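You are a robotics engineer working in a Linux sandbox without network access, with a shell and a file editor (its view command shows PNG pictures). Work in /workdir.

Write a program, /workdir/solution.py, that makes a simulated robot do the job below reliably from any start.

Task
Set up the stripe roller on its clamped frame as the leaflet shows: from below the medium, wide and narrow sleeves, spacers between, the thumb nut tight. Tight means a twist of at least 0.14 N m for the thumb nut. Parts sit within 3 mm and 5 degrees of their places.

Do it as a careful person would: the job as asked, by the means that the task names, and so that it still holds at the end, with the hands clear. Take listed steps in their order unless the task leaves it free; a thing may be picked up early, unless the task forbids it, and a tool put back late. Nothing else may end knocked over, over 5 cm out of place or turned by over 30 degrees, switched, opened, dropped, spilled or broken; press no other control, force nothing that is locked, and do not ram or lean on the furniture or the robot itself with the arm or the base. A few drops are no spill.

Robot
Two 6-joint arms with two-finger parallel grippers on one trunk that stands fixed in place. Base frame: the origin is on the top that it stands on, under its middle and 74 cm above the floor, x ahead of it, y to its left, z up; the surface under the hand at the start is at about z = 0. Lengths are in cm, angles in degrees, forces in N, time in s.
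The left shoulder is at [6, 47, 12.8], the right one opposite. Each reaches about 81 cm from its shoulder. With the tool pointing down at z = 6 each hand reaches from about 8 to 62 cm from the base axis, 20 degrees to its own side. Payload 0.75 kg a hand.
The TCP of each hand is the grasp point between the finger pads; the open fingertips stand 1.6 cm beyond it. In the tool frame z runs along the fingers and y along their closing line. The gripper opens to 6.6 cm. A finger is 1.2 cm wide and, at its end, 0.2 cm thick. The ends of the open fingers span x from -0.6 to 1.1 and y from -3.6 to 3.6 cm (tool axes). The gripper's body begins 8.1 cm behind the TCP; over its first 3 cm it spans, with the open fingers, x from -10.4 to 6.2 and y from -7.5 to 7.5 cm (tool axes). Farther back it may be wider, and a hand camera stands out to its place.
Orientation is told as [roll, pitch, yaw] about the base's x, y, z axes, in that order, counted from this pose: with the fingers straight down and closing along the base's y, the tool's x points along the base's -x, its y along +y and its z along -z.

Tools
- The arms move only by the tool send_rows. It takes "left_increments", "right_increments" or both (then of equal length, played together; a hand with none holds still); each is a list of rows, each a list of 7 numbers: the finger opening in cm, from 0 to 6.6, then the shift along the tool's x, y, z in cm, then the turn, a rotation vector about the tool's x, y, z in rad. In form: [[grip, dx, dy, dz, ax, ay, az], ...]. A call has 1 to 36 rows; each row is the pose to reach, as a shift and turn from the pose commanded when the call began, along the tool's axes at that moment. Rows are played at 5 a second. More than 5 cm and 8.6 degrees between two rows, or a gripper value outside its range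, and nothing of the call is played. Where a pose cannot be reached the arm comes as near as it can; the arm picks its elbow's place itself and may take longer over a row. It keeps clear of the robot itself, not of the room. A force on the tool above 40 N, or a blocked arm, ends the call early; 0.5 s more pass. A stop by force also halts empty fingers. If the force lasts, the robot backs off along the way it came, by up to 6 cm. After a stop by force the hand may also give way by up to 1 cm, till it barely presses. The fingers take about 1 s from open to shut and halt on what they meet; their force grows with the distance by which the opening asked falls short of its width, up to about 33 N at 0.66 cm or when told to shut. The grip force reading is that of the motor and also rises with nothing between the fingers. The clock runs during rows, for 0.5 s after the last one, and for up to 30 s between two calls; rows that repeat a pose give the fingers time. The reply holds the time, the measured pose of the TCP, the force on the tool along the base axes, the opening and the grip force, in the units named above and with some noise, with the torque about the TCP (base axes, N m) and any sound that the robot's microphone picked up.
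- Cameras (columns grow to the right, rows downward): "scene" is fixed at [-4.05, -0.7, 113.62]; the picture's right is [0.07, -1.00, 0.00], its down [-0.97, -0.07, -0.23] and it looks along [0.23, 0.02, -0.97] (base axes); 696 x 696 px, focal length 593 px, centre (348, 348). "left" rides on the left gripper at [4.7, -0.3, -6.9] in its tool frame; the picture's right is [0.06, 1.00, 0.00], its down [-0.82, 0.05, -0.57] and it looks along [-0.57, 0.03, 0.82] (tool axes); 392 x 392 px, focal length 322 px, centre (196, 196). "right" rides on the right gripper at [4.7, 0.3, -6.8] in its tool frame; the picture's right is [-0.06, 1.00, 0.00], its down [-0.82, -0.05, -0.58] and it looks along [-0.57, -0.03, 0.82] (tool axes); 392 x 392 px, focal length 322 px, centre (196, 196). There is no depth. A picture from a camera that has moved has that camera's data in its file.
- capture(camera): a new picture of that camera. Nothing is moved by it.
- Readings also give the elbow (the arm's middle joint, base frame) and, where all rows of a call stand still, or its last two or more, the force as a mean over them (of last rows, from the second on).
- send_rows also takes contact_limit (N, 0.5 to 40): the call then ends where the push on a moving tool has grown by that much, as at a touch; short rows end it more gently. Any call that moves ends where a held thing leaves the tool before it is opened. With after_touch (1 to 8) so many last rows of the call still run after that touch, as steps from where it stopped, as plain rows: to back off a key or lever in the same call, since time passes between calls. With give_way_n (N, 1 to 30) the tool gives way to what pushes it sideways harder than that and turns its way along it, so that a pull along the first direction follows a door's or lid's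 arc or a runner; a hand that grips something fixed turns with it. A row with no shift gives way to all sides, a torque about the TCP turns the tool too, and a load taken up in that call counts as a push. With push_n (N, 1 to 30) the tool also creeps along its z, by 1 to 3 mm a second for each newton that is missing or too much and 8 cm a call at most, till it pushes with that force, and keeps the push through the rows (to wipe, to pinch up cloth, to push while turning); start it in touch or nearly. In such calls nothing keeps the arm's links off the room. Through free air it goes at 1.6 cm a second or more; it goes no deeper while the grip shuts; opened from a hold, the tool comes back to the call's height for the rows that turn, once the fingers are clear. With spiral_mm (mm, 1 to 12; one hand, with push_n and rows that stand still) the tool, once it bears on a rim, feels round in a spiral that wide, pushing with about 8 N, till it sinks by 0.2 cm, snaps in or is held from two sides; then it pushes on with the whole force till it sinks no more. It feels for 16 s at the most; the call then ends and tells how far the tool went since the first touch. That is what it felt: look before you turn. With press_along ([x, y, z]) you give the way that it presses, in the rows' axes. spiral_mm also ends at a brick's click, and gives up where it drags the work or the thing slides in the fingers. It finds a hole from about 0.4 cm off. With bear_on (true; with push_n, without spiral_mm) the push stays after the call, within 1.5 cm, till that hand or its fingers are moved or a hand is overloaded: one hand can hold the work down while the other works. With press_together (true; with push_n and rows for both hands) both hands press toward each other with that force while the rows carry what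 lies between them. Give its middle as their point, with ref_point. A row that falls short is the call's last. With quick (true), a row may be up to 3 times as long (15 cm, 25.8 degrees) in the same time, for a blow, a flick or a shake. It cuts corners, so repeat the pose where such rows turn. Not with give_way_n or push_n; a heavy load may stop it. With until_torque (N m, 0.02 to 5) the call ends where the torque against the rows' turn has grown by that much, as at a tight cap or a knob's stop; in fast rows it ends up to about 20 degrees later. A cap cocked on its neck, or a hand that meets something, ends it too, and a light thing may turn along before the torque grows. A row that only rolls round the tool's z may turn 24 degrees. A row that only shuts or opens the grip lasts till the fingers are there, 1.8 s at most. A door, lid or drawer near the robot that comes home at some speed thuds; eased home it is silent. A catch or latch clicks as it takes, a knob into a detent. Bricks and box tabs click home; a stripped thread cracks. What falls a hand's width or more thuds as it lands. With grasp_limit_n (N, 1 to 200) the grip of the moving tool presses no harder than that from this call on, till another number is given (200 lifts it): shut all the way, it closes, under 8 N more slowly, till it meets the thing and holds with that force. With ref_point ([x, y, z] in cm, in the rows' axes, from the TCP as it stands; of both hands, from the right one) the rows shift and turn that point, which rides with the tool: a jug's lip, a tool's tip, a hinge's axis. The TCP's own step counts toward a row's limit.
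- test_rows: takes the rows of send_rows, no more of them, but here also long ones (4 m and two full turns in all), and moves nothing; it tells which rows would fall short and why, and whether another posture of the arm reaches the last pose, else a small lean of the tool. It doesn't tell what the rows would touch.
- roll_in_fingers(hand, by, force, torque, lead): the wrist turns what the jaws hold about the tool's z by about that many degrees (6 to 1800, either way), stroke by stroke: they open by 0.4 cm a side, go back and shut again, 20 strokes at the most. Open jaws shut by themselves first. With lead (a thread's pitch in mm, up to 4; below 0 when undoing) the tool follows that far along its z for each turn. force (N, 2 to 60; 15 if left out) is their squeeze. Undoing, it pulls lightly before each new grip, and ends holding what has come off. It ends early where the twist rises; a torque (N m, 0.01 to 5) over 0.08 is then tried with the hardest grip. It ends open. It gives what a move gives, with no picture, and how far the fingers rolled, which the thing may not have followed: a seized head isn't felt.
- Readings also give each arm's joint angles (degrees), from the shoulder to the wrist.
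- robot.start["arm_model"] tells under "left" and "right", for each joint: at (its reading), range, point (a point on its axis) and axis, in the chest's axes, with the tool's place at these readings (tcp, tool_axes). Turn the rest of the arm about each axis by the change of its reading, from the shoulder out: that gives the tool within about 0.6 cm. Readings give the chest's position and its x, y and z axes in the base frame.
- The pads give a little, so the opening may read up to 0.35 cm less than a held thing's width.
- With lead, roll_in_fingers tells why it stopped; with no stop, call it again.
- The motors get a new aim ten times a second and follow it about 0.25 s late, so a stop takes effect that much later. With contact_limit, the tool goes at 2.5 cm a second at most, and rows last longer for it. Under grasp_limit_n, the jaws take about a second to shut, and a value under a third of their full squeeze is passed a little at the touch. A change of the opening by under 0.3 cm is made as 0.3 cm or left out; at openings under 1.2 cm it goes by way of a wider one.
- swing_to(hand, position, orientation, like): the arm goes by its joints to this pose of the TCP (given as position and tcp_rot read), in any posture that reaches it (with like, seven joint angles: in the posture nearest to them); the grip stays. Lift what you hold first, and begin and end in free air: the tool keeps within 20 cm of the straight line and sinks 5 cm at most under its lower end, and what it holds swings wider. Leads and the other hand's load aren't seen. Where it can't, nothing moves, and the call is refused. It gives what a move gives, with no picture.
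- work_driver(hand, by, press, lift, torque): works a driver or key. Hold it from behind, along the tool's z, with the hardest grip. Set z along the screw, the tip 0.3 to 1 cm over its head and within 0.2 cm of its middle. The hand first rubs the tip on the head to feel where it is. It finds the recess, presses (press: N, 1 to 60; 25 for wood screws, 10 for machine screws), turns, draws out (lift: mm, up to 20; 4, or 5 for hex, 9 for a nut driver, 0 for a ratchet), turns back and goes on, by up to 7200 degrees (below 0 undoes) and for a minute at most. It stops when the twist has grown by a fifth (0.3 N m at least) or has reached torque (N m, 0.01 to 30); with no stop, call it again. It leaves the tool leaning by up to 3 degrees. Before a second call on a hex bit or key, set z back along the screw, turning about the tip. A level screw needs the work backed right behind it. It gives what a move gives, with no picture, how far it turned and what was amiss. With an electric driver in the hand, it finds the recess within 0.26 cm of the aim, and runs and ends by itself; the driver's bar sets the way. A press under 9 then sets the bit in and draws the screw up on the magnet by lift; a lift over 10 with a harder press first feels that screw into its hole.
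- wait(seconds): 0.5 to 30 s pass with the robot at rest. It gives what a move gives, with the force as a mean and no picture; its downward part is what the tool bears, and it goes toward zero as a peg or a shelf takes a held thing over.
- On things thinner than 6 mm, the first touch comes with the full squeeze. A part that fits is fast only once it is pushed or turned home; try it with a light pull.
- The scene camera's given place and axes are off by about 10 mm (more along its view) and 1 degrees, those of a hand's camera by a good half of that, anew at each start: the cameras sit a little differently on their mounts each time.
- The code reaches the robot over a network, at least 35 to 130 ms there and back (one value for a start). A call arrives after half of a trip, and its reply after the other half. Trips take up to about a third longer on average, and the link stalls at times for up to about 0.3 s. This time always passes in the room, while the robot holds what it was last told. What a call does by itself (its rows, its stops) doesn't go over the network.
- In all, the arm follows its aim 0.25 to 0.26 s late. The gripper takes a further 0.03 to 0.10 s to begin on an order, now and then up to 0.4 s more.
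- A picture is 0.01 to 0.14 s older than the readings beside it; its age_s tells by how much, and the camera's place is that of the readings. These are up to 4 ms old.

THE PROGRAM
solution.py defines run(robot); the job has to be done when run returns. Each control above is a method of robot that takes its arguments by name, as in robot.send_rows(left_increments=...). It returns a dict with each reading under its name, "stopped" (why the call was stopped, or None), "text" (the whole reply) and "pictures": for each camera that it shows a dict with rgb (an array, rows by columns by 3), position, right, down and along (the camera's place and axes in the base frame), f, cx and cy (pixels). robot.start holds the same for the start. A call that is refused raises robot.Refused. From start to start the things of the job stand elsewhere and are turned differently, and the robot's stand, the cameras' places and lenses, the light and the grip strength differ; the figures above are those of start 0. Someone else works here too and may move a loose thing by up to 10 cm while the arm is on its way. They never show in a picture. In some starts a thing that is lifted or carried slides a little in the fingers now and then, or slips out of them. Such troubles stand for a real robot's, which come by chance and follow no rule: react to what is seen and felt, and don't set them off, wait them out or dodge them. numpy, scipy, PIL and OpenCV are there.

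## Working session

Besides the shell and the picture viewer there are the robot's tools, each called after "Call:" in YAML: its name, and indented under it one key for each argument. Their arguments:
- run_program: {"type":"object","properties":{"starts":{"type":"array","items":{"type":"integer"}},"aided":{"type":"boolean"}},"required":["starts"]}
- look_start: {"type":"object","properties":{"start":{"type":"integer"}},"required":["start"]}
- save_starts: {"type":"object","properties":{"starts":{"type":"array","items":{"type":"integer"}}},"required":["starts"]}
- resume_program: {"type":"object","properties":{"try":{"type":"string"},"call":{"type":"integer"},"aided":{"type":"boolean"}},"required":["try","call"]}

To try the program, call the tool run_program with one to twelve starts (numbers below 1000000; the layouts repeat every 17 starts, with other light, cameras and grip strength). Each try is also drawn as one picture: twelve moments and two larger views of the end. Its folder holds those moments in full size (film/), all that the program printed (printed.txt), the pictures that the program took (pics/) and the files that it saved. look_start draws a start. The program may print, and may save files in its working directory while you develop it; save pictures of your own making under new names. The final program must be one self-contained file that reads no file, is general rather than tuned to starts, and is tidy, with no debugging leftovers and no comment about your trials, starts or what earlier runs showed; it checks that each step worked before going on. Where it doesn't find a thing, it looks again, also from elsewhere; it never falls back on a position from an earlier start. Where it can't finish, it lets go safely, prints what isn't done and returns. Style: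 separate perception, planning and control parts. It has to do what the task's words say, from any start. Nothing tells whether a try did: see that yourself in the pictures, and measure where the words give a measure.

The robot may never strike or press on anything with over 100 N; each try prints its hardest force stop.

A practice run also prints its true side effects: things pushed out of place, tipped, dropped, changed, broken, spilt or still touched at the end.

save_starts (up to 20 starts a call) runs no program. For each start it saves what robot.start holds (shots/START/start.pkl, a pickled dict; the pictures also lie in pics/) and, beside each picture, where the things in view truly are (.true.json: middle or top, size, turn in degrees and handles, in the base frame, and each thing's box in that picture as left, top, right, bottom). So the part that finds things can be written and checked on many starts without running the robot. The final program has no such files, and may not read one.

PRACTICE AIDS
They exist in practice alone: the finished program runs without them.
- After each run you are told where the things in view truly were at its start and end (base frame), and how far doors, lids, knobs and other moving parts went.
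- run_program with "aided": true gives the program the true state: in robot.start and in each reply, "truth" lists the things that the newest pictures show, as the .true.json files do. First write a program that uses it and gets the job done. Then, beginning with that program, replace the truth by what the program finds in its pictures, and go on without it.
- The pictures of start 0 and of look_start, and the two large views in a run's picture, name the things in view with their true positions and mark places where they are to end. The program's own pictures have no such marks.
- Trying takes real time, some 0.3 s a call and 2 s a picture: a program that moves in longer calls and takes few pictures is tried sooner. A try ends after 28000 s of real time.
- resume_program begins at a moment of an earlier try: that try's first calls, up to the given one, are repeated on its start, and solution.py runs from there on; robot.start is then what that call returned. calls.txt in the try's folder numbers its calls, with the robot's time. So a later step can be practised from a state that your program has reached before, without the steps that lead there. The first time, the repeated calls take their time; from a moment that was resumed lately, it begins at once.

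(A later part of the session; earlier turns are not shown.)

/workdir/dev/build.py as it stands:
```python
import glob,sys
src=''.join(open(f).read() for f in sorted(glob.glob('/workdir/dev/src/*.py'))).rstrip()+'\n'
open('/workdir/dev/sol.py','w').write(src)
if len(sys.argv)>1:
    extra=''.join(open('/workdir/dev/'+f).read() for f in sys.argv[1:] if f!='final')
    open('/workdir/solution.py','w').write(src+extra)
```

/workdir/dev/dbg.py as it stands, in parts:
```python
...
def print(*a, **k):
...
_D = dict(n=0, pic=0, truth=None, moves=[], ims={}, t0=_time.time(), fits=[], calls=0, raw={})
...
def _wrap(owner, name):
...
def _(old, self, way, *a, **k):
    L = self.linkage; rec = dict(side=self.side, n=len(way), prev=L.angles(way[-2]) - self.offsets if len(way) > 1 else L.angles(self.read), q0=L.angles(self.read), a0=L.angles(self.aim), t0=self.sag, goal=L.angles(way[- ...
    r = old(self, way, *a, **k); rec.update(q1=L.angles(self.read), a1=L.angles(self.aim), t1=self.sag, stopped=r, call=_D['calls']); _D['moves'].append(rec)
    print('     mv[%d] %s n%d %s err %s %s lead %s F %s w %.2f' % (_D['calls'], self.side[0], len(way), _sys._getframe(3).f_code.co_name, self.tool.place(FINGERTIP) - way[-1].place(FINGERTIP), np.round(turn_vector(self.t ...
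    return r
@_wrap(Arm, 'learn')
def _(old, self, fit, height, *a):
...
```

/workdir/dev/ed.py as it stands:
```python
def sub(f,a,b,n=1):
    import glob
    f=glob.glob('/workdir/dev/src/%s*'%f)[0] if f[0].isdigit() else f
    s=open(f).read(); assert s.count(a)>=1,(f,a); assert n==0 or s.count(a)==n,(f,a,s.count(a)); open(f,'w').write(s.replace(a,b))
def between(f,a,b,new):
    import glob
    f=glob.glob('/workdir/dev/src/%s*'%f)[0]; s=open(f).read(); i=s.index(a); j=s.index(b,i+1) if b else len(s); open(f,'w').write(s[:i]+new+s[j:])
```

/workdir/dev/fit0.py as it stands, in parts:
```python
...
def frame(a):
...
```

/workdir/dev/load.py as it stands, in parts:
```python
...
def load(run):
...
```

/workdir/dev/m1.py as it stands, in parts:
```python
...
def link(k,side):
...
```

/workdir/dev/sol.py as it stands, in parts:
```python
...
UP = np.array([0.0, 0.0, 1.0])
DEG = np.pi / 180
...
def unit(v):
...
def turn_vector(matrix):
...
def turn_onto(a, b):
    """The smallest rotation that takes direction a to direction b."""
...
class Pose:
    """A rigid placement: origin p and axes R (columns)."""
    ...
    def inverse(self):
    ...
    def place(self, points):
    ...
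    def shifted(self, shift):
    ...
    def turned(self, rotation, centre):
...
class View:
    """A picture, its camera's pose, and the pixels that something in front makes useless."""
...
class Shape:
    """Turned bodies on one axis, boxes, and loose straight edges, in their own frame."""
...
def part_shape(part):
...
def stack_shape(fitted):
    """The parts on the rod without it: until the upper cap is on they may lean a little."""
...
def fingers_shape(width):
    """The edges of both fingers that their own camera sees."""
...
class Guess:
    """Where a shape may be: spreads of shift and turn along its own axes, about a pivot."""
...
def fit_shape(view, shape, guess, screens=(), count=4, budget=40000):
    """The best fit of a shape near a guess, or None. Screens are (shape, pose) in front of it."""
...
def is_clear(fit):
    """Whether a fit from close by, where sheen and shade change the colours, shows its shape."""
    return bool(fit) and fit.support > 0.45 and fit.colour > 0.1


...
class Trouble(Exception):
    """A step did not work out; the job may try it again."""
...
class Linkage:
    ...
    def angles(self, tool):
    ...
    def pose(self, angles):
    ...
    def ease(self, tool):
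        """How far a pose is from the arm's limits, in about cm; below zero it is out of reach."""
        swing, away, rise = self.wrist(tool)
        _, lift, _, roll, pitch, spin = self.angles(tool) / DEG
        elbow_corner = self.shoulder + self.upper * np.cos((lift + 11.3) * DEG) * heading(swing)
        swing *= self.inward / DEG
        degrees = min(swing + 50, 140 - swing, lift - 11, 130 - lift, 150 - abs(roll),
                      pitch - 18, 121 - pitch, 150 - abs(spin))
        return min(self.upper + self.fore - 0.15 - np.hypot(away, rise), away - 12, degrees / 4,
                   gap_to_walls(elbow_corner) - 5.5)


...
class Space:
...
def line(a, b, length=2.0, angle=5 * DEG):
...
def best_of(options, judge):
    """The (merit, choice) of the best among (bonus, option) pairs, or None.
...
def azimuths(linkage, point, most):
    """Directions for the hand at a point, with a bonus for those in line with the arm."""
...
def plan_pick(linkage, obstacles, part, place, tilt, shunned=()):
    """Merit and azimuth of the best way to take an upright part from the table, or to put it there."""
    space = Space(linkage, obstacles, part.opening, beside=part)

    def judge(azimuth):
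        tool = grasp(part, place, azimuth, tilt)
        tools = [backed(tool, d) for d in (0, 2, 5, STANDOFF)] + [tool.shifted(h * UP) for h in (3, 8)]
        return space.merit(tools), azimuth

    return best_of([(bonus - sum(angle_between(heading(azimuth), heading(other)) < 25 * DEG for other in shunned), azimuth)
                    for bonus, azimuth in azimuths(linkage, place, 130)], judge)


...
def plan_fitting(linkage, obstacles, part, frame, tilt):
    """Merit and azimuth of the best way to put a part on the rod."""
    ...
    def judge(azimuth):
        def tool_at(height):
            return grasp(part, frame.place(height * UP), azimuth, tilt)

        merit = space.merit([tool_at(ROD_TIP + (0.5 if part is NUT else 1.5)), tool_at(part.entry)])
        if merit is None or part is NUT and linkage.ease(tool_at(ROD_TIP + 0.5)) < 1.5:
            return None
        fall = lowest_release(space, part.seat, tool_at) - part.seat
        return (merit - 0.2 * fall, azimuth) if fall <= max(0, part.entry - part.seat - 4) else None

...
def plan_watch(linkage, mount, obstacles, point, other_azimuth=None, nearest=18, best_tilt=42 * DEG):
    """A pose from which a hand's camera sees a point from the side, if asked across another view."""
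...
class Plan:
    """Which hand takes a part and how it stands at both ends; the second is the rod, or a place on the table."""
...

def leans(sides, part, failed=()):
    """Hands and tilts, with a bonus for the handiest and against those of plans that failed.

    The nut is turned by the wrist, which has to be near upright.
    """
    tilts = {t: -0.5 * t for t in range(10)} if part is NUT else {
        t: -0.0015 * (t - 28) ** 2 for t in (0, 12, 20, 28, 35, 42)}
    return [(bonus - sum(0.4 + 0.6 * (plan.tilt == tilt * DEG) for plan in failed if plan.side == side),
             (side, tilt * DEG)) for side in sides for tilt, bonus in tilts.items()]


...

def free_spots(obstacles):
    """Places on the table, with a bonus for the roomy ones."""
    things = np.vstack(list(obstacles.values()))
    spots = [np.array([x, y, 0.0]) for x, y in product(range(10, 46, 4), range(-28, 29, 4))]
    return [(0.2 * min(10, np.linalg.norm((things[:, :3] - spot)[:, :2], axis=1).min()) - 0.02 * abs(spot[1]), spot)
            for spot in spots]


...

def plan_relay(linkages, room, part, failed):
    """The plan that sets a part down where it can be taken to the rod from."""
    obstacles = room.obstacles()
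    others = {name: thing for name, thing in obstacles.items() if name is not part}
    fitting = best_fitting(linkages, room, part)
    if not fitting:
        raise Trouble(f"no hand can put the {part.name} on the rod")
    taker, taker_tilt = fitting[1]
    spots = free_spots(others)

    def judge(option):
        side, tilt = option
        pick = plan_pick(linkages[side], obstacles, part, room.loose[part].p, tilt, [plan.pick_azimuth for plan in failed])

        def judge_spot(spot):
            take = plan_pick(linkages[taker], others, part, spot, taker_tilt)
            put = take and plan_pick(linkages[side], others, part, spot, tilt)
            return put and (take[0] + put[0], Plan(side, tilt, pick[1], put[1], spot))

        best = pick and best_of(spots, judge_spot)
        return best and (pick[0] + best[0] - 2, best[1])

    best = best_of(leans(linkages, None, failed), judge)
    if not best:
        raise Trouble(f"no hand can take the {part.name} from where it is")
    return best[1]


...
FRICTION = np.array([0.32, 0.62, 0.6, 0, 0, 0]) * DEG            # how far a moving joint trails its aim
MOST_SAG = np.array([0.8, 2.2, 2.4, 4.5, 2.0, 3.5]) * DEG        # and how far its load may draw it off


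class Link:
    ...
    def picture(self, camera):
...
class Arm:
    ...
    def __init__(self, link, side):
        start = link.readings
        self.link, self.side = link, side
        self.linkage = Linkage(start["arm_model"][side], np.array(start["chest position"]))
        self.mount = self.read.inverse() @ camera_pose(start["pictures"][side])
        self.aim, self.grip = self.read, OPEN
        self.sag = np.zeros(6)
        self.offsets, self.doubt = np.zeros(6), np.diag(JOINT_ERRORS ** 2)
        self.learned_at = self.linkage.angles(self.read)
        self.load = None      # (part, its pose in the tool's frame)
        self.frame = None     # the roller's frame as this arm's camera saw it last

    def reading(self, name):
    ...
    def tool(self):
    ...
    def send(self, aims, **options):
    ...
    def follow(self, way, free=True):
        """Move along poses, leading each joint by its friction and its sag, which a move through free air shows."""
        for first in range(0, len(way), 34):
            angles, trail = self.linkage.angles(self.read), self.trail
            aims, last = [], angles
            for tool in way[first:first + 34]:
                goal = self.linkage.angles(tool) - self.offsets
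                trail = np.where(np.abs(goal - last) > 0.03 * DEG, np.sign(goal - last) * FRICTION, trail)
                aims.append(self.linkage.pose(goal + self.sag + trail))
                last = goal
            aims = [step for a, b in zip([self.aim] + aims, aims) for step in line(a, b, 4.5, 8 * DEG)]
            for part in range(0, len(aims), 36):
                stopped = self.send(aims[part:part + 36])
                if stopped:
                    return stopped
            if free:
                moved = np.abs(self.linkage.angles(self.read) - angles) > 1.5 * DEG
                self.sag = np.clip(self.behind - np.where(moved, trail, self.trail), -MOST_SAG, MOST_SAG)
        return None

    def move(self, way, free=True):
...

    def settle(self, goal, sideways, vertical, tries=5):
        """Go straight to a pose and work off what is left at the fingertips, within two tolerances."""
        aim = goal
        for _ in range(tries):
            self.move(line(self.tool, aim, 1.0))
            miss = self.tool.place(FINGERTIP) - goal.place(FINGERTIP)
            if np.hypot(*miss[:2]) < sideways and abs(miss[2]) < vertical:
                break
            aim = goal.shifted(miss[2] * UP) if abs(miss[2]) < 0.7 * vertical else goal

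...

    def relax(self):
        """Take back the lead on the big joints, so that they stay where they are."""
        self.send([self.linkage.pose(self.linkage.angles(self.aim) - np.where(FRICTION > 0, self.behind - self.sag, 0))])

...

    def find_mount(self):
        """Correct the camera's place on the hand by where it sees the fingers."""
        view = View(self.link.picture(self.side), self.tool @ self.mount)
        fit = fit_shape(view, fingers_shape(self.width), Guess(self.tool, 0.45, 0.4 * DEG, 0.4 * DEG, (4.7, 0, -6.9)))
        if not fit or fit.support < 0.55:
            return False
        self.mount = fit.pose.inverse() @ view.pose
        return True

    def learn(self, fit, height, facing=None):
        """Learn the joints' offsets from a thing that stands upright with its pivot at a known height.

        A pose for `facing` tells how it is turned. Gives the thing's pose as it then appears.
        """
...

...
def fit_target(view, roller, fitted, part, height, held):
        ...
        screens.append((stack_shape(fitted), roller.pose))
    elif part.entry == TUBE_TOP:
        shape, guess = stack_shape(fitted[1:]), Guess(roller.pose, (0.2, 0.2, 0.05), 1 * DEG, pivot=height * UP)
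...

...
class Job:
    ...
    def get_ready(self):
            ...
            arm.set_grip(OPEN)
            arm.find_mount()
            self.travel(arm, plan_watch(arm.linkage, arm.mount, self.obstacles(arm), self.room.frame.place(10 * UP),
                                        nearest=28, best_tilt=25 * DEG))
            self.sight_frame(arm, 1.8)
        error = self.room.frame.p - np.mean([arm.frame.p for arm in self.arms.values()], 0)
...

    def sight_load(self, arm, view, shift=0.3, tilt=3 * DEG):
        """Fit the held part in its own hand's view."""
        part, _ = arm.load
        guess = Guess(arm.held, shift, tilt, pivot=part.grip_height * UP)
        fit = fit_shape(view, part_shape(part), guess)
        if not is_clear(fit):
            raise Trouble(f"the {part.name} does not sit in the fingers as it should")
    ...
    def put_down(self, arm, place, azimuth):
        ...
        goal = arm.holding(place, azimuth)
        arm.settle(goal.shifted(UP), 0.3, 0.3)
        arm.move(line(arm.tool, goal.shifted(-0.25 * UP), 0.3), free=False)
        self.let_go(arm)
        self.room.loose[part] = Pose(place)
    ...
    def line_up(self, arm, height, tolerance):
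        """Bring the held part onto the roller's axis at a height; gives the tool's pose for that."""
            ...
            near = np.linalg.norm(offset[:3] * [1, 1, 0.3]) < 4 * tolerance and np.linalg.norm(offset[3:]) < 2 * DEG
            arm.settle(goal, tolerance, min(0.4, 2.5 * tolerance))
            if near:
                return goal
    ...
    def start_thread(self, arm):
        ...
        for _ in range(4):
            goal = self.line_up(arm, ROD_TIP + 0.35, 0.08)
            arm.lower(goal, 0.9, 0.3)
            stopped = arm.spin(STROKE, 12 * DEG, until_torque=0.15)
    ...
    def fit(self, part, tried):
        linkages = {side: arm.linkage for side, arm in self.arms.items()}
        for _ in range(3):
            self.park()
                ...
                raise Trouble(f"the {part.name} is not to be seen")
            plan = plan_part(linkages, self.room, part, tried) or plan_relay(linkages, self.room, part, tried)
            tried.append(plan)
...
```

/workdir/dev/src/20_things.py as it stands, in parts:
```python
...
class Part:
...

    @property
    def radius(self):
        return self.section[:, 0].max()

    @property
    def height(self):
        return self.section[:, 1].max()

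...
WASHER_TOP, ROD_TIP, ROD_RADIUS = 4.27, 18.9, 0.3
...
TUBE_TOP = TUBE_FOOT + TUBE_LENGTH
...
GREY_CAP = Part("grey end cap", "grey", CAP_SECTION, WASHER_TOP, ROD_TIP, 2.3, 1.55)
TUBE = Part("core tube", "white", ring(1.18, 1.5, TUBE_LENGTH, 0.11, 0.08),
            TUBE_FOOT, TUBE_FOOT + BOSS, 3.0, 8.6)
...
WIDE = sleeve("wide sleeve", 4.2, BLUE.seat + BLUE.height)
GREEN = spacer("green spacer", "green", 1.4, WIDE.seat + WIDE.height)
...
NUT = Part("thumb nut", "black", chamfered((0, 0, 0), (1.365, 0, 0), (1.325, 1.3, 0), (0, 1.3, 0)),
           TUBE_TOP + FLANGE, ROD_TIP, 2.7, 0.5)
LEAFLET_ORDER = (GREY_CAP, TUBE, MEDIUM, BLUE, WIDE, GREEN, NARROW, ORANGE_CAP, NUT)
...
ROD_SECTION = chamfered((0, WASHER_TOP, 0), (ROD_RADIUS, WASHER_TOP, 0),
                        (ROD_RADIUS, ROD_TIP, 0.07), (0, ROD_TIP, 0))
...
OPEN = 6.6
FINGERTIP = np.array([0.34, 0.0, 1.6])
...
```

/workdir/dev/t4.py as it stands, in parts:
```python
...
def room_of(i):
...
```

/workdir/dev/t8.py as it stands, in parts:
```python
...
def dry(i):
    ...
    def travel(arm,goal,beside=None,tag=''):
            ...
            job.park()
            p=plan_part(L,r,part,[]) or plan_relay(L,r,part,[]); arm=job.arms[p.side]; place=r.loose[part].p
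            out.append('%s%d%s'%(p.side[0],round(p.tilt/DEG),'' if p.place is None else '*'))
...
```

```bash
cd /workdir/dev; cat > e.py <<'EOF'
from ed import *
sub('40','return bool(fit) and fit.support > 0.45 and fit.colour > 0.1','return bool(fit) and fit.support > (0.45 if fit.colour > 0.1 else 0.7)')
between('60','    def settle(','    def relax','''    def miss(self, goal):
        return self.tool.place(self.point) - goal.place(self.point)

    def settle(self, goal, sideways, vertical, tries=6):
        """Go straight to a pose and work off what is left at the working point, within two tolerances.

        Small misses are left to the wrist, whose joints do not stick. Gives the goal as the hand then stands.
        """
        for count in range(tries):
            miss, lever = self.miss(goal), self.tool.R @ (self.point + self.linkage.hand * UP)
            shift = np.array([-miss[0], -miss[1], miss[:2] @ lever[:2] / min(lever[2], -5.0)])
            if np.linalg.norm(turn_vector(goal.R @ self.tool.R.T)) > (2 if count else 1) * DEG:
                self.move(line(self.tool, goal, 1.0))
            elif np.hypot(*miss[:2]) < sideways and abs(miss[2]) < vertical:
                break
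            elif np.linalg.norm(shift) < 0.4 and abs(miss[2] + shift[2]) < vertical:
                wrist = self.aim.place(-self.linkage.hand * UP)
                self.send([self.aim.turned(turn_onto(unit(lever), unit(lever + shift)), wrist)])
            else:
                self.move(line(self.tool, self.tool.shifted(-miss), 1.0))
            if self.reading("force")[2] > PRESSING:
                break
        return self.tool.shifted(-self.miss(goal))

    def lower(self, top, depth, step):
        """Go straight down from a pose, step by step, and tell whether nothing was in the way."""
        count = int(np.ceil(depth / step))
        for k in range(count):
            goal = top.shifted(-(k + 1) / count * depth * UP)
            self.move(line(self.tool, goal, 0.7), free=k == 0 and step < 0.35)
            if self.miss(goal)[2] > 0.45 + 0.1 * step:
                return False
        return True

''')
sub('60','''            if free:
''','''            if free and np.linalg.norm(self.reading("force")) < PRESSING:
''')
sub('60','''# and how far its load may draw it off
''','''# and how far its load may draw it off
PRESSING = 9.0                                                   # N; more is not friction alone
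''')
sub('60','''    @property
    def azimuth(self):''','''    @property
    def point(self):
        """The working point in the tool's frame: the foot of what it holds, or the fingertips."""
        return self.load[1].p if self.load else FINGERTIP

    @property
    def azimuth(self):''')
between('60','    def find_mount','    def learn','''    def find_mount(self):
        """Correct the camera's place on the hand by where it sees the fingers, and tell whether it does."""
        view = View(self.link.picture(self.side), self.tool @ self.mount)
        guess = Guess(self.tool, 0.7, 0.4 * DEG, 0.4 * DEG, self.mount.p)
        fit = fit_shape(view, fingers_shape(self.width), guess, count=30, budget=150000)
        if fit and fit.support > self.mount_support:
            self.mount, self.mount_support = fit.pose.inverse() @ view.pose, fit.support
        return self.mount_support > 0.83

''')
sub('60','''        self.aim, self.grip = self.read, OPEN
''','''        self.mount_support = 0.5
        self.aim, self.grip = self.read, OPEN
''')
sub('70','''            arm.find_mount()
            self.travel(arm, plan_watch(arm.linkage, arm.mount, self.obstacles(arm), self.room.frame.place(10 * UP),
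                                        nearest=28, best_tilt=25 * DEG))
''','''            is_sure = arm.find_mount()
            self.travel(arm, plan_watch(arm.linkage, arm.mount, self.obstacles(arm), self.room.frame.place(10 * UP),
                                        nearest=28, best_tilt=25 * DEG))
            if not is_sure:
                arm.find_mount()
''')
sub('70','''            arm.settle(goal, tolerance, min(0.4, 2.5 * tolerance))
            if near:''','''            goal = arm.settle(goal, tolerance, min(0.4, 2.5 * tolerance))
            if near:''')
sub('70','''        arm.settle(goal.shifted(UP), 0.3, 0.3)
        arm.move(line(arm.tool, goal.shifted(-0.25 * UP), 0.3), free=False)
''','''        arm.lower(arm.settle(goal.shifted(1.2 * UP), 0.3, 0.3), 1.7, 0.3)
''')
sub('70','''    elif part.entry == TUBE_TOP:''','''    elif part is NUT:
        shape = Shape([(ROD_SECTION, None)] + stack_shape(fitted[-2:]).bodies)
        guess = Guess(roller.pose, 0.2, 0.3 * DEG, pivot=height * UP)
        screens.append((stack_shape(fitted[:-2]), roller.pose))
    elif part.entry == TUBE_TOP:''')
sub('70','''            goal = self.line_up(arm, ROD_TIP + 0.35, 0.08)
            arm.lower(goal, 0.9, 0.3)''','''            goal = self.line_up(arm, ROD_TIP + 0.5, 0.08)
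            arm.lower(goal, 1.1, 0.28)''')
sub('70','''        guess = Guess(arm.held, shift, tilt, pivot=part.grip_height * UP)
        fit = fit_shape(view, part_shape(part), guess)
        if not is_clear(fit):''','''        fits = [fit_shape(view, part_shape(part), Guess(arm.held, 0.3, 3 * DEG, pivot=part.grip_height * UP))]
        if not fits[0] or fits[0].support < 0.8:
            guess = Guess(arm.held, (0.5, 0.5, 0.7), 7 * DEG, pivot=part.grip_height * UP)
            fits.append(fit_shape(view, part_shape(part), guess, count=8, budget=100000))
        fit = max(filter(None, fits), key=lambda fit: fit.score + 0.08 * (fit is fits[0]), default=None)
        if not is_clear(fit):''')
sub('70','def sight_load(self, arm, view, shift=0.3, tilt=3 * DEG):','def sight_load(self, arm, view):')
# planning with each arm's own frame
sub('50','part is NUT and linkage.ease(tool_at(ROD_TIP + 0.5)) < 1.5','part is NUT and linkage.ease(tool_at(ROD_TIP + 0.5)) < 1.9')
sub('50','pitch - 18, 121 - pitch, 150 - abs(spin))','pitch - 18, 121 - pitch, 165 - abs(spin))')
sub('50','azimuths(linkage, place, 130)]','azimuths(linkage, place, 160)]')
between('50','def leans(','def free_spots','''def leans(sides, tilts, failed):
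    """Hands and tilts, with each tilt's bonus and a malus for what plans that failed had."""
    return [(bonus - sum(0.4 + 0.6 * (plan.tilt == tilt * DEG) for plan in failed if plan.side == side),
             (side, tilt * DEG)) for side in sides for tilt, bonus in tilts.items()]


def tilts_for(part):
    """Tilts in degrees with a bonus for the handiest. The wrist turns the nut, and has to be near upright for it."""
    if part is NUT:
        return {tilt: -0.5 * tilt for tilt in range(11)}
    return {tilt: -0.0015 * (tilt - 28) ** 2 for tilt in (-20, -12, 0, 12, 20, 28, 35, 42)}


def best_fitting(arms, room, part, failed):
    """Merit and (side, tilt) of the best way to put a part on the rod, wherever it comes from."""
    others = {name: thing for name, thing in room.obstacles().items() if name is not part}

    def judge(option):
        arm = arms[option[0]]
        put = plan_fitting(arm.linkage, others, part, arm.frame, option[1])
        return put and (put[0], option)

    return best_of(leans(arms, tilts_for(part), failed), judge)


def plan_part(arms, room, part, failed, choosy):
    """The plan that takes a part straight to the rod; None if there is none or, when choosy, no good one."""
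    obstacles = room.obstacles()
    others = {name: thing for name, thing in obstacles.items() if name is not part}

    def judge(option):
        side, tilt = option
        linkage = arms[side].linkage
        put = plan_fitting(linkage, others, part, arms[side].frame, tilt)
        pick = put and plan_pick(linkage, obstacles, part, room.loose[part].p, tilt, [plan.pick_azimuth for plan in failed])
        return pick and (pick[0] + put[0], Plan(side, tilt, pick[1], put[1]))

    best = best_of(leans(arms, tilts_for(part), failed), judge)
    ideal = choosy and part is NUT and best_fitting(arms, room, part, failed)
    return best[1] if best and not (ideal and best[0] < ideal[0] - 1.5) else None


''')
between('50','def plan_relay(',None,'''def plan_relay(arms, room, part, failed):
    """The plan that sets a part down where it can be taken to the rod from."""
    obstacles = room.obstacles()
    others = {name: thing for name, thing in obstacles.items() if name is not part}
    fitting = best_fitting(arms, room, part, failed)
    if not fitting:
        raise Trouble(f"no hand can put the {part.name} on the rod")
    taker, taker_tilt = fitting[1]
    spots = free_spots(others)

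    def judge(option):
        side, tilt = option
        linkage = arms[side].linkage
        pick = plan_pick(linkage, obstacles, part, room.loose[part].p, tilt, [plan.pick_azimuth for plan in failed])

        def judge_spot(spot):
            take = plan_pick(arms[taker].linkage, others, part, spot, taker_tilt)
            put = take and plan_pick(linkage, others, part, spot, tilt)
            return put and (take[0] + put[0], Plan(side, tilt, pick[1], put[1], spot))

        best = pick and best_of(spots, judge_spot)
        return best and (pick[0] + best[0] - 2, best[1])

    best = best_of(leans(arms, tilts_for(None), failed), judge)
    if not best:
        raise Trouble(f"no hand can take the {part.name} from where it is")
    return best[1]

''')
sub('70','''        linkages = {side: arm.linkage for side, arm in self.arms.items()}
        for _ in range(3):''','''        for relays in range(3):''')
sub('70','plan = plan_part(linkages, self.room, part, tried) or plan_relay(linkages, self.room, part, tried)','''plan = (plan_part(self.arms, self.room, part, tried, choosy=not relays)
                    or plan_relay(self.arms, self.room, part, tried))''')
sub('t8.py','p=plan_part(L,r,part,[]) or plan_relay(L,r,part,[])','p=plan_part(job.arms,r,part,[],True) or plan_relay(job.arms,r,part,[])')
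sub('dbg.py','''@_wrap(Arm, 'learn')''','''@_wrap(Arm, 'settle')
def _(old, self, goal, *a, **k):
    c = _D['calls']; r = old(self, goal, *a, **k); print('     st[%d] %s calls %d miss %s askew %.1f bend %.0f' % (_D['calls'], self.side[0], _D['calls'] - c, self.miss(goal), np.linalg.norm(turn_vector(goal.R @ self.tool.R.T)) / DEG, self.linkage.angles(self.read)[2] / DEG)); return r
@_wrap(Arm, 'learn')''')
sub('dbg.py',"self.tool.place(FINGERTIP) - way[-1].place(FINGERTIP), np.round","self.miss(way[-1]), np.round")
EOF
python3 e.py; sed -i 's/(mv|grip|spin|   )/(mv|st|grip|spin|   )/' lg; python3 build.py dbg.py
cat > t10.py <<'EOF'
# coverage map of plans over the table
from t4 import *
i=int(sys.argv[1]); part={'g':GREEN,'t':TUBE,'w':WIDE,'n':NUT,'c':GREY_CAP}[sys.argv[2]]
s,r=room_of(i)
class Rb: start=s
job=Job(Rb)
for a in job.arms.values(): a.frame=r.frame
r.fitted=list(LEAFLET_ORDER[:LEAFLET_ORDER.index(part)]); r.leaflet=None
print(r.frame.p)
for x in range(56,-5,-5):
    row=''
    for y in range(55,-60,-5):
        r.loose={part:Pose([x,y,0])}; ob=r.obstacles(); c='.'
        if min(np.hypot(x-6,abs(y)-47)-10.8,np.hypot(x,y)-5.2,min(np.hypot(*(ob['frame'][:,:2]-[x,y]).T)))<part.radius: c='#'
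        else:
            best=best_of(leans(job.arms,tilts_for(None),[]),lambda o:plan_pick(job.arms[o[0]].linkage,ob,part,r.loose[part].p,o[1]*DEG))
            if best: c='%d'%min(9,-best[0])
        row+=c+' '
    print('%3d'%x,row,flush=True)
EOF
python3 t8.py 7 2 11 & python3 t10.py 0 g; wait
```

```text
[30.6 -2.1 -0. ]
 56 3 3 3 3 3 2 2 3 . . . . . . . 3 2 2 3 3 3 3 . 
 51 0 0 0 0 0 0 0 0 0 . . . . . 0 0 0 0 0 0 0 0 0 
 46 0 0 0 0 0 0 0 0 0 0 . . . 0 0 0 0 0 0 0 0 0 0 
7 l35(0.5) r35 l35(0.5) r28 r28 r28 l28 r20 l28* r0 | [] 15s
 41 0 0 0 0 0 0 0 0 0 0 0 . 0 0 0 0 0 0 0 0 0 0 0 
 36 0 0 0 0 0 0 0 0 0 0 1 # # # # # # 0 0 0 0 0 0 
 31 0 0 0 0 0 0 0 0 0 0 . # # # # # # 2 0 0 0 0 1 
 26 0 0 0 0 0 0 0 0 0 0 1 # # # # # # 0 0 0 0 0 1 
2 l35(0.5) r28 l35(0.5) l28 r28 r20 l28 r35 r8 | [] 12s
 21 2 . . . 0 0 0 0 0 0 0 0 0 0 1 2 1 0 0 . . . . 
 16 # # # # . 0 0 0 0 0 0 0 0 0 0 0 0 . . # # # # 
 11 # # # # . 0 0 0 0 0 0 0 0 0 0 0 . . . # # # # 
11 r28(2.5) r28 l35(0.5) l28 l28 r12 l20 r28 l20* r0 | [] 20s
  6 # # # # # 2 0 0 0 0 . # . 0 0 0 . . # # # # # 
  1 # # # # . 0 0 0 0 1 # # # 1 0 0 . . . # # # # 
 -4 # # # # . 0 0 0 0 0 # # # 0 0 0 0 . . # # # # 
```

```bash
cd /workdir/dev; ls; wc -l src/*
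```

```text
__pycache__
a.txt
b.txt
base0.py
build.py
cal1.py
cal2.py
cal3.py
cal4.py
cal5.py
cams0.pkl
col.py
crop.py
dbg.py
dims.py
e.py
ed.py
ex1.py
fit0.py
fit1.py
fs.py
leaf.png
lg
load.py
m0.png
m1.png
m1.py
m2.py
m3.py
m4.py
m5.py
m6.py
mont.py
mounts.pkl
n1.py
n2.py
resume.py
s.png
s1.png
sheet.py
sol.py
src
t1.py
t10.py
t2.py
t3.py
t4.py
t5.py
t6.py
t7.py
t8.py
t9.py
viz.py
zoom.py
  104 src/10_geometry.py
  117 src/20_things.py
  403 src/30_vision.py
  142 src/40_survey.py
  475 src/50_planning.py
  233 src/60_arm.py
  464 src/70_job.py
 1938 total
```

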